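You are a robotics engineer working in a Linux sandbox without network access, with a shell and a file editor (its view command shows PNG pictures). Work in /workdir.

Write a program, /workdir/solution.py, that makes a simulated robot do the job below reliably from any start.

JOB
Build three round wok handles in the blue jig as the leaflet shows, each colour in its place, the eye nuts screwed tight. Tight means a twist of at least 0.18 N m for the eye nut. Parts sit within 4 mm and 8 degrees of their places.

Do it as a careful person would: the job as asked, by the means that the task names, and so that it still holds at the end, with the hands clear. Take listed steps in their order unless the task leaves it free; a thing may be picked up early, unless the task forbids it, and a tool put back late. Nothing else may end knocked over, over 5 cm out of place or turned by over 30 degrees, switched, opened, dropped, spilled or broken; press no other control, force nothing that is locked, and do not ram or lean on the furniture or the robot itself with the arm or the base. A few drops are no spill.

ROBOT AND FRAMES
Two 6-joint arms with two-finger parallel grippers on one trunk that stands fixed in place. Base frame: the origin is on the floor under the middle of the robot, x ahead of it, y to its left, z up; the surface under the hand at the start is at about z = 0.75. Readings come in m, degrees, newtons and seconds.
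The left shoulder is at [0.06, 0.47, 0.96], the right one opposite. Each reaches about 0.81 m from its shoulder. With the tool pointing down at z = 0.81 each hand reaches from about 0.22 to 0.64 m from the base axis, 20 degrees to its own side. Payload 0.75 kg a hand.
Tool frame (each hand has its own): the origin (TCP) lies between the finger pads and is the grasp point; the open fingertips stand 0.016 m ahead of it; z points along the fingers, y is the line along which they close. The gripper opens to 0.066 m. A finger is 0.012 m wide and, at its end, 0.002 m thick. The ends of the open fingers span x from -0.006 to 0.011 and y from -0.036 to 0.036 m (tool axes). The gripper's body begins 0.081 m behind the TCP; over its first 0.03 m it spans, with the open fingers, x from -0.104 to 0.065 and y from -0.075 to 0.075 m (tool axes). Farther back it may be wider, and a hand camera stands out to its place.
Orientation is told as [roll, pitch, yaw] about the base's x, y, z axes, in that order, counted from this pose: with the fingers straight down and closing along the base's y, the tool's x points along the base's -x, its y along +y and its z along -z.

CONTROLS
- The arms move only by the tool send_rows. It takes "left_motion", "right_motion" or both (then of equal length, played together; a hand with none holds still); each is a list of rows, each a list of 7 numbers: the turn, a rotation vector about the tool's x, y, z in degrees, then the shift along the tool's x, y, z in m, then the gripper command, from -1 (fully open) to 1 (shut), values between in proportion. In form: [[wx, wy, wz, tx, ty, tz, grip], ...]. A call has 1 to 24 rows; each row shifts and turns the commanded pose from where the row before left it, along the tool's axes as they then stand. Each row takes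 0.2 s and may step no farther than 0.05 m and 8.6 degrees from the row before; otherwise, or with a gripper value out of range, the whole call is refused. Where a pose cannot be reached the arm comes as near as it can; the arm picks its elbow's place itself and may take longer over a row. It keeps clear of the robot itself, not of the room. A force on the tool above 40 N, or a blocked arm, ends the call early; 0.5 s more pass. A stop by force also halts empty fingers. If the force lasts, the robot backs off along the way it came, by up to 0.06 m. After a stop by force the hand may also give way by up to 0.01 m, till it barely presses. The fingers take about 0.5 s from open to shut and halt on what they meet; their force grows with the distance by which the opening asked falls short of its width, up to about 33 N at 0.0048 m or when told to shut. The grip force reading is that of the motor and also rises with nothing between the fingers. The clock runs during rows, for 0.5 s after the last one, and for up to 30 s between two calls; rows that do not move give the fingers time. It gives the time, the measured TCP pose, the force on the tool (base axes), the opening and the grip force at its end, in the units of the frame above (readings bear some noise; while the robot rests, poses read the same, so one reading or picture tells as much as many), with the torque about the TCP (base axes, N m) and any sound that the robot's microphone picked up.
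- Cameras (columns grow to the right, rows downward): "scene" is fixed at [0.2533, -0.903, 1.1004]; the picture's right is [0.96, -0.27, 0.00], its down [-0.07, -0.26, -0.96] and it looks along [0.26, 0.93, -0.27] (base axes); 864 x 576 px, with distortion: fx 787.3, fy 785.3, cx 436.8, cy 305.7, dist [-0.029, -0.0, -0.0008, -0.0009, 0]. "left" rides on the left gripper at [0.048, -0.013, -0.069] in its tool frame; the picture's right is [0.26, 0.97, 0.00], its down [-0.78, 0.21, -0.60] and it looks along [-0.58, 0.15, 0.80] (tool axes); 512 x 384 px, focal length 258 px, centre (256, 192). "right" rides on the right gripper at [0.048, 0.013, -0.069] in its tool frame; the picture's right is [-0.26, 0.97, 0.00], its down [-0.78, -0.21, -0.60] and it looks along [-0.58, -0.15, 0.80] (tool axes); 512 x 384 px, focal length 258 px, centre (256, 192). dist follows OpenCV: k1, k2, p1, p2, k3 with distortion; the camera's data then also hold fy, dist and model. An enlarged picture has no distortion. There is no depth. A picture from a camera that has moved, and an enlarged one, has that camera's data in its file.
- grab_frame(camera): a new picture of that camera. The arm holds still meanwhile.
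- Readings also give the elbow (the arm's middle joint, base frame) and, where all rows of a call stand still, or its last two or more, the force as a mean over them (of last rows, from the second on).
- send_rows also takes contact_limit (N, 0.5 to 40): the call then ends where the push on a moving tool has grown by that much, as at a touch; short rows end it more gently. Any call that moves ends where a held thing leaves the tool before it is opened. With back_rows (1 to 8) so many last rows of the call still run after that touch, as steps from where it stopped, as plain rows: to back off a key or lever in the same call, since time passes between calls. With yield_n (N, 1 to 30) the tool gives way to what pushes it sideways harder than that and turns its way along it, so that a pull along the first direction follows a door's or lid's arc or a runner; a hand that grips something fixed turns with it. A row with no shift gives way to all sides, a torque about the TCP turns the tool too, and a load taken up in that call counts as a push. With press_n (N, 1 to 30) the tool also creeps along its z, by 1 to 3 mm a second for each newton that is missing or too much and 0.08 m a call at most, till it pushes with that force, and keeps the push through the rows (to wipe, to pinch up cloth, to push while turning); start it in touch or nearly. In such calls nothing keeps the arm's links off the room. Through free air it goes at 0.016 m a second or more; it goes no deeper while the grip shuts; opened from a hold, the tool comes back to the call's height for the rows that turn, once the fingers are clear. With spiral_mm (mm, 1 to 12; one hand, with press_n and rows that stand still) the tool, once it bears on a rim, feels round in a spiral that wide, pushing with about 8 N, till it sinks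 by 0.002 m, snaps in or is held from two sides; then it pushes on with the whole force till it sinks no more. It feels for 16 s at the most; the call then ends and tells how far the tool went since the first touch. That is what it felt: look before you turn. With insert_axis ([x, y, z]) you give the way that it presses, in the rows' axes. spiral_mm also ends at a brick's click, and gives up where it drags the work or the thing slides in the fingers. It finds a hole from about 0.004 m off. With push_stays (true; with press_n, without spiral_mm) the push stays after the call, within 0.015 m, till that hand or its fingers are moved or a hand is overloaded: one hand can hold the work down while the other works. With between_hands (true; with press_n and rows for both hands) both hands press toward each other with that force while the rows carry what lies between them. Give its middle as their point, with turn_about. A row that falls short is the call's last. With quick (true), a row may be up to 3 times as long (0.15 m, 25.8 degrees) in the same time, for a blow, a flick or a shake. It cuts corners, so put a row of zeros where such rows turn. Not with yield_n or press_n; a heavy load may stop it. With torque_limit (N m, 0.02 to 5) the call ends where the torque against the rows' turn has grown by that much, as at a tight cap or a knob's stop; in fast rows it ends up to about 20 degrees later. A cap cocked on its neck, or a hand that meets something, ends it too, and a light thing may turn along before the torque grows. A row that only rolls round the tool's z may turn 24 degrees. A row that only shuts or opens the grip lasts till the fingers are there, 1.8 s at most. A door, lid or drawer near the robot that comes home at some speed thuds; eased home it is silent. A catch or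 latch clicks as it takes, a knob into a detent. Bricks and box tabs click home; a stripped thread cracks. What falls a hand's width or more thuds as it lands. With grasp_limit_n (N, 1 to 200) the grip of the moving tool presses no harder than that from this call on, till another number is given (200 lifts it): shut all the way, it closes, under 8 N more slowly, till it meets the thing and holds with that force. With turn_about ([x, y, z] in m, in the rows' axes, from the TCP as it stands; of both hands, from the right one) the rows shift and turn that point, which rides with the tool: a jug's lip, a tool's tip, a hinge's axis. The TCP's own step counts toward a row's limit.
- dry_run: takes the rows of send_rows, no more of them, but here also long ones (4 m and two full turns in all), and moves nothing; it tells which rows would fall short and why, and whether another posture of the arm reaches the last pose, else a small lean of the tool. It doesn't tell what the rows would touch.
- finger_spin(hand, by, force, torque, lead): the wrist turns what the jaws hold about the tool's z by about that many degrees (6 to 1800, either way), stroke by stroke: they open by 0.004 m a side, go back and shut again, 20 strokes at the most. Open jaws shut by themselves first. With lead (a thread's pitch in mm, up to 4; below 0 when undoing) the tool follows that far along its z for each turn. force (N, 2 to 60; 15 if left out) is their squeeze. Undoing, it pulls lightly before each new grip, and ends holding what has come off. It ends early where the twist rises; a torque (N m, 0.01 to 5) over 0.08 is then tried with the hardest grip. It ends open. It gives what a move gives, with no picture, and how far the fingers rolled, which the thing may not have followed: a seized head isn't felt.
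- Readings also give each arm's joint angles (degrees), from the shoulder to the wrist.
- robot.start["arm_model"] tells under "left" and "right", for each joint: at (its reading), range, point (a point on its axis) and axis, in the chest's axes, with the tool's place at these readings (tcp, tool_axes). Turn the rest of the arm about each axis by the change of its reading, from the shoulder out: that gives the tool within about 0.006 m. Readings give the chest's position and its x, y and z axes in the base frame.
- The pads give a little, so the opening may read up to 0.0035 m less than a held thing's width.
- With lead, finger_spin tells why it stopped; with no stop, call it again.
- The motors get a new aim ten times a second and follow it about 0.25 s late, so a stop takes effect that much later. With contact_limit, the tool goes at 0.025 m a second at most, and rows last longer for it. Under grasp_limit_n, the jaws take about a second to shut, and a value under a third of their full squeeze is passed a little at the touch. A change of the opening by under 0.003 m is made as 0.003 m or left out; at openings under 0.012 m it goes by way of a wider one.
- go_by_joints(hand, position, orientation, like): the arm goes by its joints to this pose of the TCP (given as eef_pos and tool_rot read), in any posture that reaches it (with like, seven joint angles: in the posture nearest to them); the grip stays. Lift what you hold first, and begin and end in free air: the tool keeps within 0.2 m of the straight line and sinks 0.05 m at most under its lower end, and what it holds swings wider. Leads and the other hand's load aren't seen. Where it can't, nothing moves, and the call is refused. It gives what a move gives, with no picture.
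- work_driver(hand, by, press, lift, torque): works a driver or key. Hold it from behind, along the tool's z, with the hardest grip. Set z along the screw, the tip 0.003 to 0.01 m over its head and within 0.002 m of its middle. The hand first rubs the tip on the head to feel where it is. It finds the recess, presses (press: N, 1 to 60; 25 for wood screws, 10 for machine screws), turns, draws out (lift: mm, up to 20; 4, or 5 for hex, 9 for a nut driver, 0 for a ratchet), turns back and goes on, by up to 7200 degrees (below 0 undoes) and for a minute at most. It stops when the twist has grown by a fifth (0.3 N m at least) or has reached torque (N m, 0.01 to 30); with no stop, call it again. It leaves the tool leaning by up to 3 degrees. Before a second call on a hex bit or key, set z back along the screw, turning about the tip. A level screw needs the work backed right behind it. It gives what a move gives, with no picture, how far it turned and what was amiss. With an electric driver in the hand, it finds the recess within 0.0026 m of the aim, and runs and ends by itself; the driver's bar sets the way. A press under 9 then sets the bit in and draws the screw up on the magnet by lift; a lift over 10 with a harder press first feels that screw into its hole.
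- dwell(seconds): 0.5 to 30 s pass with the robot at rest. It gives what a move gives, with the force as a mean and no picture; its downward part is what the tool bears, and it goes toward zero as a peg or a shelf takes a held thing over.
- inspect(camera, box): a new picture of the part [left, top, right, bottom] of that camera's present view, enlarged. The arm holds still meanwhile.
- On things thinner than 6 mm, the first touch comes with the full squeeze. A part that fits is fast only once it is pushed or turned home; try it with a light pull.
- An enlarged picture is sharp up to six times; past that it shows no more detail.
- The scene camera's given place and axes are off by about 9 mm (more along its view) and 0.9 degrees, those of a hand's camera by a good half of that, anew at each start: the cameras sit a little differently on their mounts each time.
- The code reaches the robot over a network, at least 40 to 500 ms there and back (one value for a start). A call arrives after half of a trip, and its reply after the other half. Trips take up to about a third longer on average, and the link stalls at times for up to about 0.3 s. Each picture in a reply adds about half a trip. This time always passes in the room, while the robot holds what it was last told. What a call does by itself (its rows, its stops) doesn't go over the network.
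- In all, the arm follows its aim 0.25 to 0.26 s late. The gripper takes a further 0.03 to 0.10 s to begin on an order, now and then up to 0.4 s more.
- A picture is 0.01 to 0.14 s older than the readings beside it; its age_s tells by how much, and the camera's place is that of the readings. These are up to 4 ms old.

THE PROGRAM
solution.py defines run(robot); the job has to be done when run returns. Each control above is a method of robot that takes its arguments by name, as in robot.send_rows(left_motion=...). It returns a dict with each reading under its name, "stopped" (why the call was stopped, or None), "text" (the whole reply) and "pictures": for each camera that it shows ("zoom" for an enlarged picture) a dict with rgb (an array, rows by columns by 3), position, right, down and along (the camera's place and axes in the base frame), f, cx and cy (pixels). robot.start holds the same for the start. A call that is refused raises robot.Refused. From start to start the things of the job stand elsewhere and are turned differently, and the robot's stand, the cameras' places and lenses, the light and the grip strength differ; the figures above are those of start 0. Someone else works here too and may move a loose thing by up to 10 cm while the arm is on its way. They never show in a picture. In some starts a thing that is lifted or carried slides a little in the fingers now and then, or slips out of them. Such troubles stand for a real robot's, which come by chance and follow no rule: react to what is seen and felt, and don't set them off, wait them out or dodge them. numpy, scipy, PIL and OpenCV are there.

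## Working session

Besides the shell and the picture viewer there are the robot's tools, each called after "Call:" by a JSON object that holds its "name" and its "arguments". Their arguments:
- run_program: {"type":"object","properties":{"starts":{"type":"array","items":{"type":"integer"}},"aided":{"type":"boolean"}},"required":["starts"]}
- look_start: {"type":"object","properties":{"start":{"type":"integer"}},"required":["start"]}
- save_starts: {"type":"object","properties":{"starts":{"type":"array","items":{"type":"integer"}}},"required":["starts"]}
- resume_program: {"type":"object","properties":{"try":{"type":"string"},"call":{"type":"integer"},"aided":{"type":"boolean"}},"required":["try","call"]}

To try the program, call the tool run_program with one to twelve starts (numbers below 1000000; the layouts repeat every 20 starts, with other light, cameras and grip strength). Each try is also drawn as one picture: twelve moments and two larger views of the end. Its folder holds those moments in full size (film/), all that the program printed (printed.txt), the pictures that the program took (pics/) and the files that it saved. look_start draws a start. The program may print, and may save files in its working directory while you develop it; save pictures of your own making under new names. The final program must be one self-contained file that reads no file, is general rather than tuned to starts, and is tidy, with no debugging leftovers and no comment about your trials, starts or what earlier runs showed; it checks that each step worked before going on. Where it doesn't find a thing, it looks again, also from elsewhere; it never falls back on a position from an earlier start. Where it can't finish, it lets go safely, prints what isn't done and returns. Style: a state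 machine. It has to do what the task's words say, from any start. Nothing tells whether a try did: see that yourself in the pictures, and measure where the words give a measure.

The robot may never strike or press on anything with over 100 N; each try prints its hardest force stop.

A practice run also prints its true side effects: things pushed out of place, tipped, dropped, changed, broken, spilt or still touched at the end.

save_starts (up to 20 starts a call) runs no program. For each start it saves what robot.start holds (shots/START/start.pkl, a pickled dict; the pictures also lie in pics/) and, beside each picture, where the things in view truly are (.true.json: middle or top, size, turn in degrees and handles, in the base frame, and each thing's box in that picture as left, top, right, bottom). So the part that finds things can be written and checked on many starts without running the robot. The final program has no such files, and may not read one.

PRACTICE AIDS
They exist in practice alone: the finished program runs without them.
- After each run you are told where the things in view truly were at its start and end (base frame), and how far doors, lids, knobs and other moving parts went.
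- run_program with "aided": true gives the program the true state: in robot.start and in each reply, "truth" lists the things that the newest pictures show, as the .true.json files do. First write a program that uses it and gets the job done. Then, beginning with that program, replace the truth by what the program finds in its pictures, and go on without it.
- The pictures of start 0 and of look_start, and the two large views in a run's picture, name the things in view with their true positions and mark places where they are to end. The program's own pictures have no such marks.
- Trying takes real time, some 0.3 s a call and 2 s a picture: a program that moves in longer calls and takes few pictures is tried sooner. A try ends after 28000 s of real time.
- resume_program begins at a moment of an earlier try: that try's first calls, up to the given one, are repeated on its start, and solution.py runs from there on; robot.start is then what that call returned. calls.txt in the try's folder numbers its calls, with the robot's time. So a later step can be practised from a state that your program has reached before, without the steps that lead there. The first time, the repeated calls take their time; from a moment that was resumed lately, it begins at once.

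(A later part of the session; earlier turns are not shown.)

```bash
cd /workdir && cat src/i_job.py
```

```text
# ---------------------------------------------------------------- the job

class Builder(Bench):
    """A state machine: each state is a method that does one step, checks it and returns the next state."""
    TIGHT, SLOT, ROUND_RING = 0.42, 5 * MM, 50 * MM
    PITCH, THREAD, SHORT_STROKE, STALL = 1 * MM, 6.25 * 360 * DEG, 60 * DEG, 25 * DEG
    MOST_TROUBLES, MOST_SEARCHES, MOST_STROKES = 16, 4, 40

    def __init__(self, robot):
        super().__init__(robot)
        self.order, self.tight, self.eyes = [0, 1, 2], set(), []
        self.troubles, self.searches, self.misses, self.looks, self.strokes, self.turned = 0, 0, 0, 0, 0, 0
        self.bias, self.begun, self.resisted, self.twisted = np.zeros(3), False, False, False

    def step(self, state):
        try:
            return state()
        except (Trouble, self.robot.Refused, np.linalg.LinAlgError) as trouble:
            print("Trouble:", trouble)
            say('TROUBLE', state.__name__, trouble)
            self.troubles += 1
            if state == self.clear_hands:
                return self.report
            return self.recover if self.troubles < self.MOST_TROUBLES + 2 * (self.in_hand is not None) else self.clear_hands

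    def work(self):
        state = self.study_fingers
        while state is not None:
            state = self.step(state)

    # ---- getting to know the bench

    def study_fingers(self):
        for arm in self.arms:
            self.park(arm)
        for arm in self.arms:
            side = np.sign(arm.shoulder[1])
            for x, y in ((0.45, 0.27), (0.38, 0.2), (0.5, 0.35)):
                self.travel(arm, frame((x, side * y, 1.02), hand_axes(-side * 30 * DEG, -10 * DEG)))
                views = []
                for width in (0.024, arm.OPENING):
                    arm.set_jaws(width)
                    views += [arm.look(), arm.look(apply(arm.pose, (3 * MM, 0, 8 * MM)), 2)]
                if find_mount(arm, views):
                    break
            else:
                raise Trouble("the %s camera does not make out the fingers" % arm.side)
        return self.survey

    def survey(self):
        self.views = []
        self.look_around()
        jig = find_jig(self.views)
        if jig is None:
            raise Trouble("the jig is not in sight")
        for arm in self.arms[::-1]:
            self.park(self.other(arm))
            for swing, lean in ((0, 0), (50, 15), (80, 0), (50, -20), (0, -22), (-50, -20), (-80, 0), (-50, 15), (0, 25)):
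                self.glance(arm, apply(jig, UP * JIG.height), swing * DEG, lean * DEG, 0.25)
        self.jig = calibrate(self.arms, self.views, jig)
        if self.jig is None:
            raise Trouble("the jig cannot be measured")
        self.fixtures = np.vstack([apply(self.jig, JIG.skin()), self.jig[:3, 3] + NEXT_WORKPLACE])
        return self.take_stock

    def take_stock(self):
        find_parts(self.views, self.parts, self.tiles(self.jig[:3, 3], np.inf), fallen_too=self.begun)
        if self.missing():
            print("Not in sight:", ", ".join(map(str, self.missing())))
            return self.search_everywhere
        if not self.begun:
            rods = np.array([part.foot for part in self.parts if part.kind is RODS])
            self.fixtures = np.vstack([self.fixtures] + [circle(0.025, foot + UP * 0.016, 8 * MM)[0] for foot in rods])
            self.order.sort(key=lambda place: -level_distance(self.entry(RODS, place), rods.mean(0)))
        self.begun, self.searches = True, 0
        return self.plan

    def plan(self):
        self.move, self.strokes, self.turned, self.resisted, self.twisted = NO_MOVE, 0, 0, False, False
        kind = next((kind for kind in LEAFLET if not all(self.seated(kind, place) for place in self.order)), None)
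        if kind is None or self.troubles >= self.MOST_TROUBLES:
            return self.clear_hands
        if self.missing():
            return self.search_everywhere
        for part in self.parts:
            if is_fallen(part.pose):
                return self.begin(self.righting_move(part), part)
        if all(part.place is None for part in self.parts) and (move := self.early_move()).cost < np.inf:
            return self.begin(move, move.part)
        places = [place for place in self.order if not self.seated(kind, place)]
        for place in places:
            later = self.order[self.order.index(place) + 1:] if kind is RODS else []
            spare = [pocket for pocket in later if pocket in places]
            parts = [part for part in self.parts
                     if part.kind is kind and part.colour == kind.colours[place] and part.place in [None] + later]
            move = cheapest(self.next_move(part, place, spare) for part in parts)
            if move.cost < np.inf:
                break
        return self.begin(move, parts[0])

    def begin(self, move, part):
        self.move = move if move.cost < np.inf else self.clearing_move(part)
        if self.move.cost == np.inf:
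            self.lose_track(part, "is out of both hands' reach")
        return self.approach

    def lose_track(self, part, reason):
        self.move = NO_MOVE._replace(part=part)
        raise Trouble("the %s %s" % (part, reason))

    # ---- taking a part

    def approach(self):
        _, arm, part, grip, _, _ = self.move
        self.park(self.other(arm))
        self.travel(arm, backed_off(part.pose @ grip.pose, STAND_OFF))
        arm.set_jaws(grip.opening)
        view = arm.look() if part.kind is RODS else arm.look(part.middle, 2)
        if part.place is not None:
            view.leave_out(apply(self.seat(RODS, part.place), corners(9 * MM, 9 * MM, 0)))
        step, support = resting(view, part.kind.shape, part.pose, 16 * MM, by_size=part.kind.shape not in (ROD, NUT))
        note(view, [(part.kind.shape, shifted_on_table(part.kind.shape, part.pose, step))])
        say('  standing', step * (1e3, 1e3, 1e3, 1 / DEG), '%.2f' % support, tr(self.robot, part.kind.name, part.foot))
        if support < 0.8 * part.kind.plain:
            raise Trouble("the %s is not where it was" % part)
        part.pose = shifted_on_table(part.kind.shape, part.pose, step)
        as_planned = np.hypot(*step[:2]) < 14 * MM and arm.stretch(part.pose @ grip.pose) < arm.FULL_STRETCH + 3 * MM
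        return self.grasp if as_planned else self.plan

    def grasp(self):
        """Shuts the jaws on the part, a little higher each time they meet something wider than its girth, and lifts it."""
        _, arm, part, grip, _, _ = self.move
        tool = part.pose @ grip.pose
        arm.go(backed_off(tool, 16 * MM), pace=0.02)
        arm.settle(backed_off(tool, 10 * MM), 1.5 * MM, 4 * MM)
        for rise in (0, 2 * MM, 4 * MM):
            arm.set_jaws(grip.opening)
            arm.settle(moved(tool, UP * rise), 1.5 * MM, 1.2 * MM)
            arm.shut()
            say('  grip off', difference(tool, arm.pose)[:3] * 1e3, arm.width)
            if arm.width < grip.girth + 3 * MM:
                break
        self.in_hand, part.place = inverse(arm.pose) @ part.pose, None
        self.in_hand[1, 3] = 0
        self.check_hold()
        arm.go(moved(arm.pose, UP * self.LIFT), pace=0.02)
        self.look_in_hand()
        return self.carry

    def look_in_hand(self):
        """Makes sure of the held part and of how it sits in the fingers, and returns the picture."""
        self.check_hold()
        _, arm, part, grip, _, _ = self.move
        view = arm.look(apply(part.pose, UP * 4 * MM), 2)
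        pose, support = in_fingers(view, part.kind.shape, self.in_hand)
        note(view, [(part.kind.shape, view.camera @ inverse(arm.mount) @ pose)])
        say('  in hand', difference(self.in_hand, pose)[:3] * 1e3, difference(self.in_hand, pose)[3:] / DEG, '%.2f' % support, arm.width, tr(self.robot, part.kind.name, part.foot))
        if support > 0.3:
            self.in_hand = pose
            self.check_hold()
        planned, now = inverse(grip.pose), self.in_hand
        if np.linalg.norm((now - planned)[:3, 3]) > 8 * MM + part.kind.shape.height / 4 or now[:3, 2] @ planned[:3, 2] < np.cos(12 * DEG):
            raise Trouble("the %s has slid in the fingers" % part)
        return view

    def holding(self, pose):
        """The tool's pose that gives the held part this pose."""
        return pose @ inverse(self.in_hand)

    def carry(self):
        _, arm, part, _, target, place = self.move
        foot = target[:3, 3] if place is None else self.entry(part.kind, place)
        self.travel(arm, self.holding(frame(foot + UP * (self.HOVER + 10 * MM), target[:3, :3])))
        arm.settle(frame(foot + UP * self.HOVER, target[:3, :3]), 3 * MM, 4 * MM, self.in_hand)
        self.misses = 0
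        return self.set_down if place is None else self.post_watcher

    def set_down(self):
        _, arm, part, grip, target, _ = self.move
        self.look_in_hand()
        arm.settle(self.holding(moved(target, UP * 8 * MM)), 3 * MM, 4 * MM)
        arm.sink(self.holding(target)[2, 3] - 2 * MM, 4 * MM)
        self.check_hold()
        part.pose = moved(target, (part.foot - target[:3, 3]) * (1, 1, 0))
        self.let_go(grip.opening)
        return self.search_nearby if part.kind is GUARDS and abs(target[2, 2]) < 0.9 else self.plan

    def let_go(self, opening):
        arm = self.move.arm
        arm.set_jaws(opening)
        self.in_hand = None
        arm.go(backed_off(arm.pose, STAND_OFF), pace=0.02)

    # ---- fitting a part

    def post_watcher(self):
        _, arm, part, _, target, place = self.move
        if self.misses > 7:
            raise Trouble("the %s does not go on" % part)
        entry, hand = self.entry(part.kind, place), Hand(arm, arm.OPENING)
        if self.misses and part.foot[2] < (height := entry[2] + self.HOVER + self.misses // 2 * 2 * MM) - 2 * MM:
            arm.dip(part.foot[2] - height)
            self.check_hold()
        lowered = moved(arm.pose, UP * (target[2, 3] - part.foot[2]))
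        sweep = [hand.skin(pose) for pose in (between(arm.pose, lowered, 0.5), lowered, backed_off(lowered, STAND_OFF))]
        posts = self.posts(self.other(arm), entry, (15 if part.kind is RODS else 28) * DEG, sweep)
        if len(posts) < 1 + (part.kind is RODS):
            raise Trouble("there is no place to watch the %s from" % part)
        if part.kind is RODS or self.misses // 2 % 2 and len(posts) > 1:
            pairs = combinations(posts, 2)
        else:
            pairs = product([Post(0, arm, arm.pose)], posts)
        self.eyes = self.crossed_posts(pairs, entry, self.misses // (2 if part.kind is RODS else 4))
        self.looks = 0
        return self.align

    def measure(self):
        """The held part's pose, as two crossed views show it against its entry. None if that is unclear."""
        _, arm, part, _, _, place = self.move
        shape, entry = part.kind.shape, self.entry(part.kind, place)
        if part.kind is RODS:
            mark, spins = (MOUTH, frame(entry, self.jig[:3, :3])), (0, 7, -7, 16, -16, 27, -27, 39, -39)
        else:
            mark, spins = (CROWN if part.kind is NUTS else TIP, frame(entry)), (0,)
        own_view = self.look_in_hand()
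        guess, sideways, readings, supports = arm.pose @ self.in_hand, [], [], []
        self.eyes.reverse()
        for post in self.eyes:
            view = own_view if post.arm is arm else self.watch(post, entry + UP * 12 * MM)
            held, held_support = spun_sighting(view, shape, guess, 2 * MM if post.arm is arm else 7 * MM, spins)
            view.leave_out(apply(held, shape.skin))
            found, mark_support = sighting(view, *mark, 6 * MM, 1 * DEG, 1 * DEG)
            note(view, [(shape, held), (mark[0], found)])
            sideways.append(unit(np.cross(UP, entry - view.camera[:3, 3]))[:2])
            readings.append([sideways[-1] @ (held - found)[:2, 3], sideways[-1] @ (held - found)[:2, 2],
                             wrapped(yaw_of(held) - yaw_of(guess) - yaw_of(found) + yaw_of(mark[1]), np.pi / 2)])
            supports += [held_support, mark_support]
        (shift, tilt, _), spins = np.linalg.solve(sideways, readings).T, np.array(readings)[:, 2]
        spin = (spins[0] + wrapped(spins[1] - spins[0], np.pi / 2) / 2) * (part.kind is RODS)
        say('  measure', shift * 1e3, 'bias', (shift + entry[:2] - guess[:2, 3]) * 1e3, 'tilt', tilt / DEG, (tilt - guess[:2, 2]) / DEG, 'spin', np.array(readings)[:, 2] / DEG, 'sup', np.array(supports), 'det %.2f' % np.linalg.det(sideways))
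        if min(supports) < 0.25:
            return None
        self.in_hand = self.in_hand @ upright((0, 0, 0), spin)
        return frame((*entry[:2] + shift, guess[2, 3]), turn((-tilt[1], tilt[0], 0)) @ turn(UP * (yaw_of(guess) + spin)))

    def align(self):
        """Measures the held part and brings it to where a dip of the shoulder lands it on its entry."""
        _, arm, part, _, _, place = self.move
        seen = self.measure()
        self.looks += 1
        if seen is None or self.looks > 5:
            self.misses += 2
            return self.post_watcher
        entry, load = self.entry(part.kind, place), inverse(arm.pose) @ seen
        self.bias = (arm.pose @ self.in_hand - seen)[:3, 3]
        yaw = yaw_of(seen) - wrapped(yaw_of(seen) - yaw_of(self.jig), np.pi / 2) * (part.kind is RODS)
        if not arm.can_take(upright(entry + UP * self.HOVER, yaw) @ inverse(load), 6 * DEG):
            raise Trouble("the hand cannot line the %s up" % part)
        for attempt in range(12):
            now = arm.pose @ load
            gap = now[2, 3] - entry[2]
            landing = (arm.chain(arm.dipped(gap) + arm.offsets) @ load)[:3, 3]
            askew = np.linalg.norm(difference(now, upright(entry, yaw))[3:])
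            say('    miss', (landing - entry)[:2] * 1e3, 'gap %.1f askew %.1f' % (gap * 1e3, askew / DEG))
            if level_distance(landing, entry) < part.kind.leeway * (1 + attempt / 20) and askew < 2.2 * DEG and 2 * MM < gap < 22 * MM:
                return self.insert if alike(seen, now, 8 * MM, 4 * DEG) else self.align
            slant = (arm.chain(arm.dipped(self.HOVER) + arm.offsets) @ load - now)[:3, 3]
            arm.go(upright(entry - slant, yaw) @ inverse(load))
            self.check_hold()
        return self.align

    def insert(self):
        _, arm, part, grip, target, place = self.move
        entry = self.entry(part.kind, place)
        entered = arm.sink(self.holding(frame(entry, part.pose[:3, :3]))[2, 3] - 9 * MM)
        self.check_hold()
        say('  entered', entered, '%.1f' % ((part.foot[2] - entry[2]) * 1e3), tr(self.robot, part.kind.name, entry))
        if part.kind is NUTS:
            watcher = next(post for post in self.eyes[::-1] if post.arm is not arm)
            entered = 1.5 * MM < self.nut_depth(self.watch(watcher, entry), part.pose) < 6 * MM
        if not entered:
            self.misses += 1
            return self.post_watcher
        if part.kind is NUTS:
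            return self.start_thread
        depth = descent(arm, Hand(arm, grip.opening), arm.pose, self.obstacles(part), part.foot[2] - target[2, 3] - 2 * MM, 2 * MM)
        say('  deeper %.0f fall %.0f' % (depth * 1e3, (part.foot[2] - depth - target[2, 3]) * 1e3))
        if depth:
            arm.go(moved(arm.pose, -UP * depth), pace=0.008)
        part.pose, part.place = upright(target[:3, 3], yaw_of(self.jig)), place
        self.let_go(grip.opening)
        return self.verify

    def views_of_seat(self):
        """Pictures of the move's place by the other hand, from one side after another."""
        watcher, point = self.other(self.move.arm), self.move.part.middle
        if level_distance(watcher.pose[:3, 3], point) < 0.3 and self.move.part.kind is not NUTS:
            yield self.watch(Post(0, watcher, watcher.pose), point)
        for post in self.posts(watcher, point, 28 * DEG)[:3]:
            yield self.watch(post, point)

    def verify(self):
        """Looks whether the part has come down on its seat."""
        part = self.move.part
        for view in self.views_of_seat():
            pose, support = sighting(view, part.kind.shape, part.pose, 6 * MM, 1 * DEG)
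            note(view, [(part.kind.shape, pose)])
            say('  verify', (pose - part.pose)[:3, 3] * 1e3, '%.2f' % support, tr(self.robot, part.kind.name, part.foot))
            if support > 0.42 and abs(pose - part.pose)[2, 3] < 3.5 * MM:
                print("The %s is at place %d." % (part, part.place + 1))
                return self.plan
        self.lose_track(part, "is not on its seat")

    # ---- screwing a nut down

    def nut_depth(self, view, guess):
        """How far a view from the side shows the nut to be down over the rod's tip; zero if it is not on it."""
        entry = self.entry(NUTS, self.move.place)
        nut, nut_support = spun_sighting(view, NUT, guess, 7 * MM, [0, 12, -12] + list(range(30, 160, 20)))
        view.leave_out(apply(nut, NUT.skin))
        crown, crown_support = sighting(view, CROWN, frame(entry), 6 * MM, 1 * DEG)
        note(view, [(NUT, nut), (CROWN, crown)])
        sight = unit(entry - view.camera[:3, 3])
        sideways = unit(np.cross(UP, sight))
        aside, depth = np.array([sideways, np.cross(sight, sideways) / np.hypot(*sight[:2])]) @ (crown - nut)[:3, 3]
        say('  on tip: aside %.1f sunk %.1f' % (aside * 1e3, depth * 1e3), '%.2f %.2f' % (nut_support, crown_support))
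        return depth * (abs(aside) < 2 * MM and min(nut_support, crown_support) > 0.3)

    def start_thread(self):
        _, arm, part, _, _, place = self.move
        self.park(self.other(arm))
        arm.relax()
        part.place, self.in_hand = place, None
        return self.screw

    def nut_foot(self):
        """Where the strokes so far should have brought the nut's foot."""
        return self.entry(NUTS, self.move.place) - UP * min(3.5 * MM + self.PITCH * self.turned / (2 * np.pi), 9 * MM)

    def round_ring(self, axes=None):
        """The tool's pose that has the top of the nut's ring between the pads: with these axes, or at the start of a stroke."""
        axes = (self.move.target @ self.move.grip.pose)[:3, :3] if axes is None else axes
        return frame(self.nut_foot() + self.bias + UP * (NUT.eye_height + NUT.ring - 1.5 * MM), axes)

    def find_ring(self):
        """Looks at the nut between the open jaws, and tells by how much its ring is turned from where it was thought to be."""
        _, arm, part, _, _, _ = self.move
        self.strokes += 1
        if self.strokes > self.MOST_STROKES:
            raise Trouble("the %s does not get tight" % part)
        arm.settle(self.round_ring(), 2 * MM, 2.5 * MM)
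        guess = upright(self.nut_foot() + self.bias, part.yaw)
        view = arm.look(apply(guess, UP * 15 * MM), 2)
        pose, support = spun_sighting(view, NUT, guess, 5 * MM, range(0, 180, 15))
        note(view, [(NUT, pose)])
        say('  ring: turned %.0f phase %.0f %.2f' % (wrapped(yaw_of(pose) - part.yaw, np.pi) / DEG, roll_into_plane(arm.pose, yaw_of(pose)) / DEG, support), (pose - guess)[:3, 3] * 1e3)
        if support < 0.3:
            raise Trouble("the %s is not between the fingers" % part)
        part.pose = upright(self.nut_foot(), yaw_of(pose))
        return abs(wrapped(part.yaw - yaw_of(guess), np.pi))

    def line_up(self):
        arm = self.move.arm
        if abs(phase := roll_into_plane(arm.pose, self.move.part.yaw)) > 15 * DEG:
            arm.roll(phase)
        return self.screw

    def screw(self):
        """Drives the nut on by one stroke. The fingers barely hold its ring, so that a leaning hand does not drag it.

        A stroke goes to the end of a half turn. After one that met resistance, a short one tries whether the nut is down."""
        _, arm, part, _, _, _ = self.move
        arm.set_jaws(self.SLOT)
        start, trying = arm.rolled(self.round_ring()), self.resisted
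        stopped = arm.roll(self.SHORT_STROKE if trying else np.pi - start, torque_limit=0.12)
        end, driven_to, twist = arm.rolled(self.round_ring()), jaw_heading(arm.pose) + 5 * DEG, arm.twist()
        say('  stroke', self.strokes, '%.0f..%.0f %.2f' % (start / DEG, end / DEG, twist), arm.width, (arm.pose - self.round_ring())[:3, 3] * 1e3)
        self.turned += end - start
        arm.set_jaws(self.ROUND_RING)
        arm.roll(-end)
        if self.find_ring() < self.STALL and trying:
            return self.face_ring
        overdue = self.turned > self.THREAD and not trying
        self.resisted = bool(stopped) or twist > 0.22 or abs(wrapped(part.yaw - driven_to, np.pi)) > self.STALL or overdue
        return self.line_up

    def face_ring(self):
        """Leans the hand as nearly in the ring's plane as it can, where a hard grip is true, and takes the ring."""
        _, arm, part, _, _, _ = self.move
        hand, obstacles, options = Hand(arm, self.ROUND_RING), self.obstacles(part), [(np.inf, arm.pose)]
        most = np.arccos(-self.round_ring()[2, 2]) + 9 * DEG
        for swing, lean in product(np.arange(-60, 61, 10) * DEG, np.arange(4 * DEG, most, 4 * DEG)):
            pose = self.round_ring(hand_axes(arm.bearing(part.foot) + swing, lean))
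            pose = pose @ upright((0, 0, 0), wrapped(roll_into_plane(pose, part.yaw), np.pi))
            askew = abs((pose @ upright((0, 0, 0), 10 * DEG))[2, 1])
            options.append((0.3 * strain(arm, hand, [pose], obstacles) + (askew / (6 * DEG)) ** 2 + lean, pose))
        goal = min(options, key=lambda option: option[0])[1]
        say('  face: lean %.0f askew %.0f stretch %.3f' % (np.arccos(-goal[2, 2]) / DEG, goal[2, 1] / DEG, arm.stretch(goal)))
        arm.go(goal, pace=0.02)
        arm.settle(goal, 1.5 * MM, 2 * MM)
        arm.shut()
        return self.tighten

    def tighten(self):
        """Turns the nut on in small steps till the twist is there. It counts only while the grip is still true to the ring."""
        _, arm, part, _, target, _ = self.move
        for step in range(10):
            arm.roll(4 * DEG)
            say('    step', '%.0f %.2f' % (jaw_heading(arm.pose) / DEG, arm.twist()), arm.width, (arm.pose - self.round_ring())[:3, 3] * 1e3)
            if arm.twist() > self.TIGHT:
                break
        self.twisted = step < 4
        if self.twisted:
            part.pose = upright(target[:3, 3], jaw_heading(arm.pose))
            return self.leave_nut
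        arm.set_jaws(self.ROUND_RING)
        arm.go(self.round_ring(), pace=0.02)
        return self.face_ring if self.find_ring() < self.STALL else self.line_up

    def leave_nut(self):
        self.let_go(self.ROUND_RING)
        self.move.arm.unwind()
        return self.verify_nut

    def verify_nut(self):
        """Looks from the side whether the nut is on its rod, and whether it is all the way down."""
        _, _, part, _, _, place = self.move
        deepest = 0
        for view in self.views_of_seat():
            deepest = max(deepest, self.nut_depth(view, part.pose))
            if self.twisted and deepest > 7.5 * MM:
                print("The %s at place %d is tight." % (part, place + 1))
                self.tight.add(place)
                return self.plan
            if not self.twisted and deepest > 1.5 * MM:
                break
        if deepest < 1.5 * MM:
            self.lose_track(part, "is not on its rod")
        return self.return_to_nut if self.strokes < self.MOST_STROKES else self.plan

    def return_to_nut(self):
        arm, self.resisted, self.twisted = self.move.arm, False, False
        self.park(self.other(arm))
        self.travel(arm, backed_off(self.round_ring(), STAND_OFF))
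        arm.go(self.round_ring(), pace=0.02)
        self.find_ring()
        return self.line_up

    # ---- troubles and the end

    def recover(self):
        """Chooses the way on after a trouble."""
        _, arm, part, _, target, place = self.move
        if self.jig is None:
            return self.study_fingers
        if part is None:
            return self.search_everywhere
        if arm is None:
            return self.search_nearby
        if self.in_hand is not None:
            return self.put_aside
        if place is not None and part.place is None and level_distance(part.foot, target[:3, 3]) < 0.025:
            part.pose, part.place = upright(target[:3, 3], yaw_of(self.jig)), place
        if part.place is not None and part.kind is NUTS:
            return self.leave_nut
        arm.set_jaws(arm.width + 12 * MM)
        self.park(arm)
        return self.search_nearby if part.place is None else self.verify

    def put_aside(self):
        """Chooses where to stand the held part as it now sits in the fingers, so that it can be taken anew."""
        _, arm, part, grip, _, _ = self.move
        self.park(self.other(arm))
        grip = grip._replace(pose=inverse(self.in_hand))
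        move = self.put_down(arm, part, grip, self.standing_room)
        if move.cost == np.inf:
            move = self.put_down(arm, part, grip, self.lying_room)
        if move.cost == np.inf:
            raise Trouble("there is no way to put the %s down" % part)
        self.move = move
        return self.carry

    def search_nearby(self):
        part, spot = self.move.part, np.r_[self.move.part.middle[:2], TABLE]
        part.pose, part.place, self.move, self.views = None, None, NO_MOVE, []
        for arm in (self.other(self.nearest(spot)), self.nearest(spot)):
            self.park(self.other(arm))
            for swing, ahead in ((-35, 0.05), (0, -0.06), (35, 0.05)):
                self.glance(arm, spot + heading(arm.bearing(spot)) * ahead, swing * DEG, -10 * DEG, 0.3)
        find_parts(self.views, self.parts, self.tiles(spot, 0.15), fallen_too=True)
        note(self.views[-1], [])
        say('  truth', tr(self.robot, part.kind.name, spot))
        return self.plan

    def search_everywhere(self):
        """Looks over the whole bench; from the second time on, all loose parts are told apart anew."""
        self.searches, self.move, self.views = self.searches + 1, NO_MOVE, []
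        if self.searches > self.MOST_SEARCHES:
            return self.clear_hands
        self.look_around()
        for part in self.parts:
            if self.searches > 1 and part.place is None:
                part.pose = None
        return self.take_stock

    def clear_hands(self):
        """Lowers a part that is still held till it rests on something, opens the jaws and takes both hands away."""
        _, arm, part, _, _, _ = self.move
        if self.in_hand is not None:
            arm.sink(arm.pose[2, 3] + TABLE - apply(arm.pose @ self.in_hand, part.kind.shape.skin)[:, 2].min(), 4 * MM)
        if arm is not None:
            self.let_go(arm.width + 12 * MM)
        for arm in self.arms:
            self.park(arm)
        return self.report

    def report(self):
        undone = ["%s at place %d" % (kind.name, place + 1) for kind in LEAFLET for place in range(3)
                  if not self.seated(kind, place) or kind is NUTS and place not in self.tight]
        print("Not done: %s." % ", ".join(undone) if undone else "The three handles are built.")
        return None


def run(robot):
    Builder(robot).work()
```

```bash
cd /workdir && cat src/h_bench.py
```

```text
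# ---------------------------------------------------------------- the bench

# One carry of a part: with which arm and grip, to which pose, and to which of the jig's places (None: the table).
Move = namedtuple("Move", "cost arm part grip target place")
Post = namedtuple("Post", "cost arm pose")
NO_MOVE, RELAY_COST = Move(np.inf, *[None] * 5), 8


def cheapest(moves):
    return min(moves, key=lambda move: move.cost, default=NO_MOVE)


class Bench:
    """What is known of the jig, the parts and the hands, and the ways to move and look among them."""
    HOVER, LIFT, HEADROOM = 13 * MM, 40 * MM, 0.95
    TIPPING, TIPPING_HEIGHT = 64 * DEG, 44 * MM

    def __init__(self, robot):
        self.robot = robot
        self.arms = [Arm(robot, side) for side in ("left", "right")]
        self.parts = [Part(kind, colour) for kind in LEAFLET for colour in kind.colours]
        self.jig, self.fixtures, self.views, self.rounds = None, np.zeros((0, 3)), [], 0
        self.move, self.in_hand = NO_MOVE, None

    # ---- where things are

    def other(self, arm):
        return self.arms[arm is self.arms[0]]

    def nearest(self, point):
        return min(self.arms, key=lambda arm: level_distance(arm.shoulder, point))

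    def seat(self, kind, place):
        return moved(self.jig @ frame(JIG.mouth(place)), UP * (JIG.floor - JIG.height + kind.seat))

    def entry(self, kind, place):
        """Where the foot of a part meets the pocket or the rod's tip."""
        return apply(self.jig, JIG.mouth(place)) if kind is RODS else apply(self.seat(RODS, place), UP * ROD.height)

    def seated(self, kind, place):
        return next((part for part in self.parts if part.kind is kind and part.place == place), None)

    def missing(self):
        return [part for part in self.parts if part.pose is None]

    def obstacles(self, but=None):
        return np.vstack([self.fixtures] + [part.skin() for part in self.parts if part is not but and part.pose is not None])

    def hand(self, arm):
        loaded = self.in_hand is not None and arm is self.move.arm
        return Hand(arm, arm.width, apply(self.in_hand, self.move.part.kind.shape.skin[::3]) if loaded else None)

    def surroundings(self, arm):
        other = self.other(arm)
        return np.vstack([self.obstacles(None if self.in_hand is None else self.move.part), self.hand(other).skin(other.pose)])

    def tiles(self, middle, reach):
        """The middles of the table's tiles that are within reach of a point and of an arm, and not under the jig."""
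        tiles = np.array(list(product(np.arange(0.22, 0.8, TILE), np.arange(-0.6, 0.5, TILE), [TABLE])))
        under_jig = (abs(apply(inverse(self.jig), tiles)[:, :2]) < (JIG.half_x - TILE / 3, JIG.half_y - TILE / 3)).all(1)
        reachable = np.min([level_distance(tiles, arm.shoulder) for arm in self.arms], axis=0) < 0.79
        return tiles[reachable & ~under_jig & (level_distance(tiles, middle) < reach)]

    # ---- getting about

    def check_hold(self):
        if self.in_hand is not None:
            _, arm, part, grip, _, _ = self.move
            part.pose = arm.pose @ self.in_hand
            if not grip.girth - min(5 * MM, 0.7 * grip.girth) < arm.width < grip.girth + 3 * MM:
                self.in_hand = None
                raise Trouble("the %s is not in the fingers" % part)

    def travel(self, arm, goal):
        """Takes a hand to the goal around everything else. The joints' friction can feign a push, so a stop is tried again."""
        for pace in (0.04, 0.02, 0.01):
            if alike(arm.pose, goal, 15 * MM, 5 * DEG):
                return
            arm.go(*route(arm, self.hand(arm), goal, self.surroundings(arm)), pace=pace)
            self.check_hold()
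        if not alike(arm.pose, goal, 25 * MM, 10 * DEG):
            raise Trouble("the %s arm is stopped on its way" % arm.side)

    def park(self, arm):
        side = np.sign(arm.shoulder[1])
        self.travel(arm, frame((0.33, side * 0.33, 1.03), hand_axes(-side * 25 * DEG, 0)))

    def posts(self, arm, point, slant, more_obstacles=()):
        """Free poses from which a hand's camera has a close view of the point, the best one for each direction."""
        hand, obstacles, posts = Hand(arm, arm.OPENING), np.vstack([self.surroundings(arm), *more_obstacles]), []
        screens = self.obstacles()
        screens = screens[(level_distance(screens, point) > 0.03) & (screens[:, 2] > point[2] + 3 * MM)] - point
        for swing in np.arange(-60, 61, 15) * DEG:
            ways = product(np.array([0, 7, 14]) * DEG, (0.24, 0.28, 0.32, 0.38))
            for cost, extra, distance in sorted((extra + 4 * distance, extra, distance) for extra, distance in ways):
                pose = arm.viewing(point, hand_axes(arm.bearing(point) + swing, slant + extra), distance, -6 * DEG)
                if hand.clearance(pose, obstacles) > 25 * MM and arm.can_take(pose, stretch=arm.EASY_STRETCH):
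                    ray = unit((pose @ arm.mount)[:3, 3] - point)
                    screened = (np.linalg.norm(np.cross(screens, ray), axis=1) < 14 * MM) & (screens @ ray > 0)
                    posts.append(Post(cost + 0.6 * abs(swing) + 3 * screened.any(), arm, pose))
                    break
        return sorted(posts, key=lambda post: post.cost)

    def crossed_posts(self, pairs, point, choice):
        """One of the best of these pairs of posts, by how handy they are and how squarely their views of the point cross."""
        def cost(pair):
            first, second = (unit((point - (post.pose @ post.arm.mount)[:3, 3]) * (1, 1, 0)) for post in pair)
            return pair[0].cost + pair[1].cost + 3 * (first @ second) ** 2

        best = sorted(pairs, key=cost)[:3]
        return list(best[choice % len(best)])

    def watch(self, post, point):
        """An enlarged picture of the point from a post."""
        holder = self.other(post.arm)
        post.arm.set_jaws(post.arm.OPENING)
        self.travel(post.arm, post.pose)
        view = post.arm.look(point, np.clip(np.linalg.norm((post.pose @ post.arm.mount)[:3, 3] - point) / 0.075, 3, 5))
        view.leave_out_fingers(holder.pose, holder.width)
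        return view

    def glance(self, arm, point, swing, lean, distance):
        """Adds a picture of the point from high above, taken from the free pose that is nearest to the one asked for."""
        hand, obstacles = Hand(arm, arm.OPENING), self.surroundings(arm)
        changes = product(np.arange(0, 0.19, 0.03), np.arange(0, 41, 5) * DEG)
        for farther, extra in sorted(changes, key=lambda change: 4 * change[0] + change[1]):
            pose = arm.viewing(point, hand_axes(arm.bearing(point) + swing, lean + extra), distance + farther, 16 * DEG)
            if (pose[2, 3] > self.HEADROOM and hand.clearance(pose, obstacles) > 25 * MM
                    and arm.can_take(pose, 20 * DEG, arm.EASY_STRETCH)):
                arm.set_jaws(arm.OPENING)
                self.travel(arm, pose)
                self.views.append(arm.look())
                return

    def look_around(self):
        """Adds pictures of the whole bench, from other angles in each round."""
        spots = (0.34, 0.38), (0.5, 0.38), (0.66, 0.36), (0.66, 0.2), (0.5, 0.2), (0.34, 0.26), (0.34, 0.12), (0.38, 0), (0.62, 0.03)
        for arm in self.arms:
            self.park(self.other(arm))
            for k, (x, y) in enumerate(spots):
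                swing = (-1) ** (k + self.rounds) * (15 + 7 * self.rounds % 20) * DEG
                self.glance(arm, np.array([x, np.sign(arm.shoulder[1]) * y - 0.06, TABLE]), swing, -10 * DEG, 0.33)
        self.rounds += 1

    # ---- choosing a move

    def best_move(self, arm, part, target, place, more_obstacles=(), cramped=False):
        """The least awkward way for that arm to bring the part to the target."""
        kind, held, best = part.kind, held_in_cramped_room(part.kind) if cramped else part.kind, NO_MOVE
        if max(level_distance(arm.shoulder, pose[:3, 3]) for pose in (part.pose, target)) > 0.79:
            return best
        hand, obstacles = Hand(arm, held.opening), np.vstack([self.obstacles(part), *more_obstacles])
        foot = target[:3, 3] if place is None or kind is RODS else self.entry(kind, place) - UP * 12 * MM
        swings = np.arange(-105, 106, 15) * DEG
        if kind is NUTS:
            azimuths = part.yaw + np.array([0, np.pi]) + cramped * np.pi / 2
        else:
            azimuths = arm.bearing(part.foot) + (np.r_[swings, swings + 7.5 * DEG] if cramped else swings)
        keyed = place is not None if kind is RODS else place is None and kind is NUTS

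        def cost(point, azimuth, lean, rise, drop=0.0):
            grip = grip_pose(held, point, azimuth, lean)
            total = strain(arm, hand, [grip, backed_off(grip, STAND_OFF / 2), moved(grip, UP * rise)], obstacles)
            return total + ((drop - descent(arm, hand, grip, obstacles, drop, 15 * MM)) / 0.06) ** 2 if total < best.cost else total

        for lean in np.arange(kind.leans[0], kind.leans[3] + 1e-6, 4 * DEG):
            least = ((lean - kind.leans[1]) / (12 * DEG)) ** 2 + 10 * (lean > kind.leans[2] + DEG) + 6 * cramped
            if least > best.cost:
                continue
            if keyed:
                turns = yaw_of(target) - part.yaw + np.arange(0, 2 * np.pi, kind.shape.period)
                endings = [min((cost(foot, azimuth + by, lean, 35 * MM), azimuth + by) for by in turns) for azimuth in azimuths]
            else:
                lasts = arm.bearing(foot) + (swings[8:10] if kind is NUTS else swings[3:-3] if place is not None else swings[1:-1])
                endings = [min((cost(foot, last, lean, 25 * MM, foot[2] - target[2, 3]), last) for last in lasts)] * len(azimuths)
            for azimuth, (ending, last) in zip(azimuths, endings):
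                total = least + ending
                total += cost(part.foot, azimuth, lean, self.LIFT) if total < best.cost else 0
                if total < best.cost:
                    grip = Grip(inverse(part.pose) @ grip_pose(held, part.foot, azimuth, lean), held.opening, held.girth)
                    best = Move(total, arm, part, grip, upright(target[:3, 3], part.yaw + last - azimuth), place)
        return best

    def free_spots(self, part, arms, distance=0.42):
        """Points on the table with room around them, about that far from the shoulders of these arms, the best first."""
        obstacles = self.obstacles(part)
        spots = [np.array([x, y, TABLE]) for x in np.arange(0.31, 0.44, 0.02) for y in self.jig[1, 3] + np.arange(-0.37, 0.36, 0.02)]
        spots.sort(key=lambda spot: 0.3 * max(abs(level_distance(spot, arm.shoulder) - distance) for arm in arms)
                   - min(level_distance(obstacles, spot).min(), 0.075))
        return spots[:6]

    def stations(self, part, arms):
        """Poses in which a part can wait on the table for any of these arms."""
        return [upright(spot, np.mean([arm.bearing(spot) % np.pi for arm in arms])) for spot in self.free_spots(part, arms)]

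    def any_move(self, part, target, place):
        """The best move of the part to the target, by either arm and with either grip."""
        return cheapest(self.best_move(arm, part, target, place, cramped=cramped) for arm in self.arms for cramped in (False, True))

    def early_move(self):
        """A move that fetches a part from where the growing handles would bar the way to it, if there is such a part."""
        for part in self.parts:
            if part.kind is not RODS and part.foot[0] > self.jig[0, 3]:
                steps = [kind for kind in LEAFLET if kind.seat <= part.kind.seat]
                handles = [apply(self.seat(kind, place), kind.shape.skin) for kind in steps for place in range(3)]
                move = self.best_move(self.nearest(part.foot), part, self.stations(part, [self.nearest(part.foot)])[0], None)
                if move.cost > RELAY_COST:
                    move = cheapest([move, self.any_move(part, self.stations(part, self.arms)[0], None)])
                if move.cost < np.inf and move.cost + 3 < self.best_move(move.arm, part, move.target, None, handles).cost:
                    return move
        return NO_MOVE

    def clearing_move(self, part):
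        """A move that takes away a standing neighbour of the part."""
        standing = [other for other in self.parts if other.kind is not RODS and other.place is None and not is_fallen(other.pose)]
        return cheapest(self.any_move(other, self.stations(other, self.arms)[0], None)
                        for other in standing if other is not part and level_distance(other.middle, part.middle) < 0.08)

    def followed_by(self, first, choose_second):
        """The move, with the cost added of the one that must follow it."""
        part, pose = first.part, first.part.pose
        part.pose = first.target
        second = choose_second()
        part.pose = pose
        return first._replace(cost=first.cost + RELAY_COST + second.cost)

    def next_move(self, part, place, spare_pockets):
        """The first move on the part's easiest way to its place: straight there, or to where the other arm takes over."""
        goal = self.seat(part.kind, place)
        best = cheapest(self.best_move(arm, part, goal, place) for arm in self.arms)
        if part.kind is RODS:
            stations = [(self.seat(RODS, pocket), pocket) for pocket in spare_pockets]
        else:
            stations = [(station, None) for station in self.stations(part, self.arms)]
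        for station in stations if best.cost > RELAY_COST else ():
            first = self.best_move(self.nearest(part.foot), part, *station)
            if first.cost > 2 * RELAY_COST:
                first = self.any_move(part, *station)
            if first.cost + RELAY_COST < best.cost:
                best = cheapest([best, self.followed_by(first, lambda: self.best_move(self.nearest(goal[:3, 3]), part, goal, place))])
        return best

    # ---- choosing a move for a part that has fallen over or slid

    def standing_room(self, arm, part, grip):
        """Poses in which the arm might stand the part on the table.

        No hand can turn a guard right over, so one that is held upside down is let go where it tips onto its flange."""
        spots = [spot for distance in (0.42, 0.52, 0.62) for spot in self.free_spots(part, [arm], distance)[::3]]
        poses = [upright(spot, yaw) for spot in spots for yaw in np.arange(0, 2 * np.pi, 15 * DEG)]
        if part.kind is GUARDS and grip.pose[2, 2] > 0:
            return [pose @ frame(UP * self.TIPPING_HEIGHT, turn(grip.pose[:3, 1] * way * self.TIPPING)) for pose in poses for way in (-1, 1)]
        return poses

    def lying_room(self, arm, part, grip):
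        """Poses in which the arm might lay the part on the table."""
        swings = np.arange(-180, 180, 30) if part.kind is GUARDS else (-60, -30, 0, 30, 60)
        return [lying(part.kind, spot, arm.bearing(spot) + swing * DEG) for spot in self.free_spots(part, [arm], 0.38)[::5] for swing in swings]

    def put_down(self, arm, part, grip, room):
        """The best of the moves that put the part, held with that grip, down in one of the poses that room gives."""
        hand, obstacles, moves = Hand(arm, grip.opening), self.obstacles(part), []
        for target in room(arm, part, grip):
            tool = target @ grip.pose
            cost = strain(arm, hand, [tool, moved(tool, UP * 25 * MM), backed_off(tool, STAND_OFF)], obstacles)
            if cost < np.inf and level_distance(apply(target, part.kind.shape.skin[::7])[:, None], obstacles).min() > 15 * MM:
                moves.append(Move(cost, arm, part, grip, target, None))
        return cheapest(moves)

    def shift_fallen(self, part, ways, room):
        """The best move of a fallen part into that room. A way to take it is the hand's lean and its swing from the part's axis."""
        repose, obstacles, moves = part.kind.repose, self.obstacles(part), []
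        waist, azimuth = apply(part.pose, UP * repose.waist), yaw_of(part.pose) - np.pi / 2
        opening = repose.girth + 13 * MM
        for arm in self.arms:
            hand, options = Hand(arm, opening), []
            for lean, swing in ways:
                tool = pinch(waist, TABLE + 0.5 * MM, 6 * MM, azimuth + swing * DEG, lean * DEG)
                cost = strain(arm, hand, [tool, moved(tool, UP * self.LIFT), backed_off(tool, STAND_OFF)], obstacles)
                options.append((cost + abs(lean) / 60, tool))
            for cost, tool in sorted(options, key=lambda option: option[0])[:4]:
                if cost < np.inf:
                    move = self.put_down(arm, part, Grip(inverse(part.pose) @ tool, opening, repose.girth), room)
                    moves.append(move._replace(cost=move.cost + cost))
        return cheapest(moves)

    def righting_move(self, part):
        """The move that stands a fallen part up, or that first lays it where this is easier."""
        swings = range(0, 360, 15) if part.kind is GUARDS else (0, 180)
        steep = [(sign * lean, swing) for lean in (43, 46, 49) for sign, swing in ((-1, 0), (1, 180))]

        def stand_up():
            return self.shift_fallen(part, [(-46, swing) for swing in swings] if part.kind is GUARDS else steep, self.standing_room)

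        best = stand_up()
        if part.kind.repose.reversible:
            pose, part.pose = part.pose, part.pose @ frame(UP * part.kind.shape.height, turn((0, np.pi, 0)))
            other = stand_up()
            best, part.pose = (other, part.pose) if other.cost < best.cost else (best, pose)
        if best.cost > 2 * RELAY_COST:
            first = self.shift_fallen(part, list(product((-30, -15, 0, 15, 30, 42), swings)), self.lying_room)
            if first.cost < np.inf:
                best = cheapest([best, self.followed_by(first, stand_up)])
        return best
```

```bash
cd /workdir && cat src/d_arm.py; cat dev/t43.py; cat dev/off.py
```

```text
# ---------------------------------------------------------------- arms

class Trouble(Exception):
    """A step did not work out."""


class Arm:
    """One arm with its hand's camera. Poses are true ones: the readings, corrected by the calibration."""
    JOINTS = [0, 1, 3, 4, 5, 6]
    LEAD = np.array([0.06, 0.95, 0.18, 0.08, 0.08, 0.08]) * DEG
    LEAST_PLAY = np.array([6, 2, 6, 6, 6, 6]) * DEG
    WEIGHTS = np.array([1, 1, 1, 0.2, 0.2, 0.2])
    OPENING, EASY_STRETCH, FULL_STRETCH, TRUNK_RADIUS, WRIST = 0.066, 0.568, 0.596, 0.19, (0, 0, -0.2)

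    def __init__(self, robot, side):
        self.robot, self.side = robot, side
        model, chest = robot.start["arm_model"][side], np.array(robot.start["chest position"])
        self.rest = np.radians(model["at"])[self.JOINTS]
        self.limits = np.radians(model["range"])[self.JOINTS]
        self.axes = unit(np.array(model["axis"])[self.JOINTS])
        self.pivots = np.array(model["point"])[self.JOINTS] + chest
        self.rest_pose = frame_from_columns(np.array(model["tcp"]) + chest, model["tool_axes"])
        self.shoulder = self.pivots[1]
        self.told_mount = inverse(self.rest_pose) @ self.told_camera(robot.start["pictures"][side])
        self.mount, self.offsets = self.told_mount, np.zeros(6)
        picture = robot.start["pictures"][side]
        self.focal, self.centre, self.size = picture["f"], (picture["cx"], picture["cy"]), np.shape(picture["rgb"])[1::-1]
        self.lead, self.grip = np.zeros(6), -1.0
        self.note(robot.start)

    @staticmethod
    def told_camera(picture):
        return frame_from_columns(picture["position"], [picture["right"], picture["down"], picture["along"]])

    def chain(self, joints, with_slopes=False):
        """The tool's pose at these joint angles and, if asked for, how it moves with each of them."""
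        pose, axes, pivots = np.eye(4), [], []
        for axis, pivot, angle in zip(self.axes, self.pivots, joints - self.rest):
            axes.append(pose[:3, :3] @ axis)
            pivots.append(apply(pose, pivot))
            swing = turn(axis * angle)
            pose = pose @ frame(pivot - swing @ pivot, swing)
        pose = pose @ self.rest_pose
        if not with_slopes:
            return pose
        return pose, np.vstack([np.cross(axes, pose[:3, 3] - np.array(pivots)).T, np.transpose(axes)])

    def solve(self, goal, joints, rounds=25, damping=1e-6):
        for _ in range(rounds):
            pose, slopes = self.chain(joints, True)
            slopes = slopes * self.WEIGHTS[:, None]
            step = np.linalg.solve(slopes.T @ slopes + damping * np.eye(6), slopes.T @ (difference(pose, goal) * self.WEIGHTS))
            joints = joints + step * min(1, 0.3 / max(abs(step).max(), 1e-9))
            if abs(step).max() < 1e-5:
                break
        return joints

    def note(self, reply):
        told = frame(reply[self.side + "_eef_pos"],
                     Rotation.from_euler("xyz", reply[self.side + "_tool_rot"], degrees=True).as_matrix() @ FINGERS_DOWN)
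        self.joints = self.solve(told, np.radians(reply[self.side + "_joint angles"])[self.JOINTS], 1, 0.015)
        self.width = reply[self.side + "_gripper_width"]
        self.reply = reply

    @property
    def pose(self):
        return self.chain(self.joints + self.offsets)

    def camera(self, joints):
        return self.chain(joints + self.offsets) @ self.mount

    def bearing(self, point):
        return np.arctan2(point[1] - self.shoulder[1], point[0] - self.shoulder[0])

    def stretch(self, pose):
        """Distance from the shoulder to the wrist when the tool has this pose."""
        return np.linalg.norm(apply(pose, self.WRIST) - self.shoulder)

    def posture(self, pose):
        """Joint angles for a pose, with the elbow up and the wrist bent down."""
        swing = wrapped(self.bearing(pose[:3, 3]) - self.bearing(self.rest_pose[:3, 3])) * self.axes[0][2]
        return self.solve(pose, np.array([self.rest[0] + swing, 0.5, 1.2, 0, 1.0, 0]), 40)

    def can_take(self, pose, bend=14 * DEG, stretch=FULL_STRETCH):
        if self.stretch(pose) > stretch or np.hypot(*apply(pose, self.WRIST)[:2]) < self.TRUNK_RADIUS:
            return False
        joints = self.posture(pose)
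        play = np.minimum(joints - self.offsets - self.limits[:, 0], self.limits[:, 1] + self.offsets - joints)
        return (abs(difference(self.chain(joints), pose)).max() < 1e-3 and joints[4] > bend and abs(joints[3]) < 80 * DEG
                and (play > self.LEAST_PLAY).all())

    def can_pass(self, poses):
        """Whether the arm can go through these closely spaced poses without straightening its wrist or winding it up."""
        joints = self.joints + self.offsets
        least_bend = min(4 * DEG, joints[4] - DEG)
        for pose in poses:
            joints = self.solve(pose, joints, 4)
            if joints[4] < least_bend or (joints < self.limits[:, 0] - 0.1).any() or (joints > self.limits[:, 1] + 0.1).any():
                return False
        return True

    def rows(self, start, end):
        count = steps_needed(start, end, 0.048, 8.3 * DEG)
        poses = [between(start, end, k / count) for k in range(count + 1)]
        steps = [inverse(a) @ b for a, b in zip(poses, poses[1:])]
        return [[*np.degrees(turn_vector(s[:3, :3])).tolist(), *s[:3, 3].tolist(), self.grip] for s in steps]

    def send(self, rows, **options):
        for first in range(0, len(rows), 24):
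            self.note(self.robot.send_rows(**{self.side + "_motion": rows[first:first + 24]}, **options))
            if self.reply["stopped"]:
                break
        return self.reply["stopped"]

    def follow(self, path, **options):
        """Plays a list of joint angles, and tells why it was stopped, if it was.

        Friction lets a joint follow only when its command leads it. So a lead is added in the
        direction of travel, and taken off at the end lest the joint creep on."""
        at, lead, commands = self.joints, self.lead, [self.joints + self.lead]
        for joints in path:
            moving = abs(joints - at) > 0.08 * self.LEAD
            at, lead = np.where(moving, joints, at), np.where(moving, np.sign(joints - at) * self.LEAD, lead)
            commands.append(at + lead)
        poses = [self.chain(joints) for joints in commands + [at + lead, at]]
        stopped = self.send([row for a, b in zip(poses, poses[1:]) for row in self.rows(a, b)], **options)
        self.lead = lead if stopped else np.zeros(6)
        return stopped

    def go(self, *goals, pace=0.04, **options):
        """Moves in straight lines through the goals, easing in and out, by at most so many m a row."""
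        path, pose, joints = [], self.pose, self.joints + self.offsets
        for goal in goals:
            count = steps_needed(pose, goal, pace / 1.5, 5 * DEG) + 2
            for share in np.arange(1, count + 1) / count:
                joints = self.solve(between(pose, goal, share ** 2 * (3 - 2 * share)), joints)
                path.append(joints - self.offsets)
            pose = goal
        return self.follow(path, **options)

    def dipped(self, depth):
        """The joint angles with the tool that much lower by a turn of the shoulder alone."""
        slopes = self.chain(self.joints + self.offsets, True)[1]
        return self.joints - np.eye(6)[1] * depth / slopes[2, 1]

    def dip(self, depth, **options):
        """Lowers the tool by the shoulder alone: the other joints stay stuck, so it does not wander."""
        count = int(abs(depth) / (1.5 * MM)) + 2
        return self.follow([self.dipped(depth * (k + 1) / count) for k in range(count)], **options)

    def sink(self, height, push=12 * MM):
        """Dips to that height and tells whether it got there before the command led by so much."""
        excess = 0
        while (wanted := self.pose[2, 3] - height) > 1.5 * MM:
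            if excess > push:
                self.lead = self.dipped(excess) - self.joints
                return False
            self.dip(wanted)
            excess += max(self.pose[2, 3] - height, 0)
        return True

    def settle(self, goal, across, along, load=np.eye(4), tries=5):
        """Corrects the place of the tool, or of its load, till it is that near the goal, level and in height."""
        for attempt in range(tries):
            miss = difference(self.pose @ load, goal)
            if np.hypot(*miss[:2]) < across and abs(miss[2]) < along and (attempt or abs(miss[3:]).max() < DEG):
                break
            self.go(goal @ inverse(load))

    def roll(self, angle, **options):
        """Turns the tool about its own axis by the last joint alone."""
        count = int(abs(angle) / (22 * DEG)) + 1
        return self.send([[0, 0, angle / DEG / count, 0, 0, 0, self.grip]] * count, **options)

    def rolled(self, pose):
        """How far the tool is turned about its own axis from that pose: from a quarter turn back to three forward."""
        return wrapped(yaw_of(inverse(pose) @ self.pose) - np.pi / 2) + np.pi / 2

    def twist(self):
        """The torque that the tool exerts about its own axis."""
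        return -self.pose[:3, 2] @ self.reply[self.side + "_moment"]

    def unwind(self):
        self.follow([self.joints * (1, 1, 1, 1, 1, 0)])

    def relax(self):
        """Takes the command back to where the arm is, so that it no longer pushes."""
        self.follow([])

    def shut(self):
        self.grip = 1.0
        self.send([[0, 0, 0, 0, 0, 0, self.grip]] * 3)

    def set_jaws(self, width, **options):
        grip, self.grip = self.grip, float(np.clip(1 - 2 * width / self.OPENING, -1, 1))
        if grip != self.grip:
            self.send([[0, 0, 0, 0, 0, 0, self.grip]] * 2, **options)

    def look(self, point=None, zoom=1):
        """A picture of this hand's camera, enlarged around a point if one is given."""
        if point is None:
            picture = self.robot.grab_frame(camera=self.side)["pictures"][self.side]
        else:
            ahead = apply(inverse(self.camera(self.joints)), point)
            half = np.divide(self.size, 2 * zoom)
            middle = np.clip(self.focal * ahead[:2] / ahead[2] + self.centre, half, self.size - half)
            picture = self.robot.inspect(camera=self.side, box=np.r_[middle - half, middle + half].round(1).tolist())["pictures"]["zoom"]
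        joints = self.solve(self.told_camera(picture) @ inverse(self.told_mount), self.joints, 2, 1e-4)
        view = View(picture, self, joints, self.width)
        view.leave_out_fingers(self.chain(joints + self.offsets), self.width)
        return view

    def viewing(self, point, axes, distance, above_centre=0.0):
        """The tool's pose, with these axes, from which the camera sees the point that far away."""
        sight = axes @ self.mount[:3, :3] @ (0, -np.sin(above_centre), np.cos(above_centre))
        return frame(point - sight * distance - axes @ self.mount[:3, 3], axes)


from off import *
import lib; lib.say=lambda *a:None
def st(run,k):
    d=glob.glob(f'/workdir/runs/{run}*')[0]; D=pickle.load(open(d+'/log.pkl','rb')); return restore(Fake(D['start']),run,k)[0]
def show(m): 
    if m.arm is None: return 'none'
    tool=m.part.pose@m.grip.pose; return '%s %s>%s %s l%.0f az%.0f s%.3f g%.0f c%.0f'%(m.arm.side,m.part,m.place,m.target[:2,3],np.arccos(-tool[2,2])/DEG,jaw_heading(tool)/DEG,m.arm.stretch(tool),m.grip.girth*1e3,m.cost)
def rest(b,n):
    for k in range(n):
        t=time.time()
        try:
            if b.plan()==b.clear_hands: break
        except Trouble as e: print(e); break
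        m=b.move; print(show(m),'%.0fs'%(time.time()-t)); m.part.pose,m.part.place=m.target,m.place
if __name__=='__main__':
    b=st('026_start40',442); m=b.move; print(len(route(m.arm,b.hand(m.arm),backed_off(m.part.pose@m.grip.pose,.05),b.surroundings(m.arm))))
    rest(st('026_start50',112),3); print(); rest(st('026_start50',529),3); print(); rest(st('026_start51',852),4)
import os; os.environ['OMP_NUM_THREADS']=os.environ['OPENBLAS_NUM_THREADS']='1'
import sys; sys.path.insert(0,'/workdir/dev'); sys.path.insert(0,'/workdir')
import lib; from lib import *; import json, glob; from mont import mont
lib.RECORD=False
class Fake:
    def __init__(s,start): s.start=start
def load(run):
    run=glob.glob(f'/workdir/runs/{run}*')[0]; D=pickle.load(open(run+'/log.pkl','rb')); r=Fake(D['start']); arms=[Arm(r,s) for s in ('left','right')]
    return D['log'],arms,run
def mk(l,arms,adopt=False,mask=True):
    a=arms[l['side']=='right']
    if adopt: a.offsets,a.mount=l['offsets'],l['mount']
    v=View({**l['pic'],'rgb':cv2.imdecode(l['pic']['rgb'],1)},a,l['joints'],l['width']); v.n=l['n']
    if mask: v.leave_out_fingers(a.chain(v.joints+a.offsets),v.width)
    return v
def truth(st):
    T={}
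    for f in glob.glob(f'/workdir/shots/{st%20}/pics/*.true.json'):
        for t in json.load(open(f))['things']: T[t['name'],tuple(t['centre'])]=t
    return list(T.values())
def survey(run):
    log,arms,d=load(run); S=pickle.load(open(d+'/states.pkl','rb')); k=[k for k in S if S[k]['state'] in ('take_stock','approach')][0]
    b,_=restore(Fake(pickle.load(open(d+'/log.pkl','rb'))['start']),run,k)
    b.views=[mk(l,b.arms) for l in log if l['kind']=='pic' and 17<l['n']<=k]
    T={}
    for l in log:
        if l['kind']=='call':
            for t in l['r'].get('truth') or []: T[t['name'],tuple(t['centre'])]=t
    return b,list(T.values())
```

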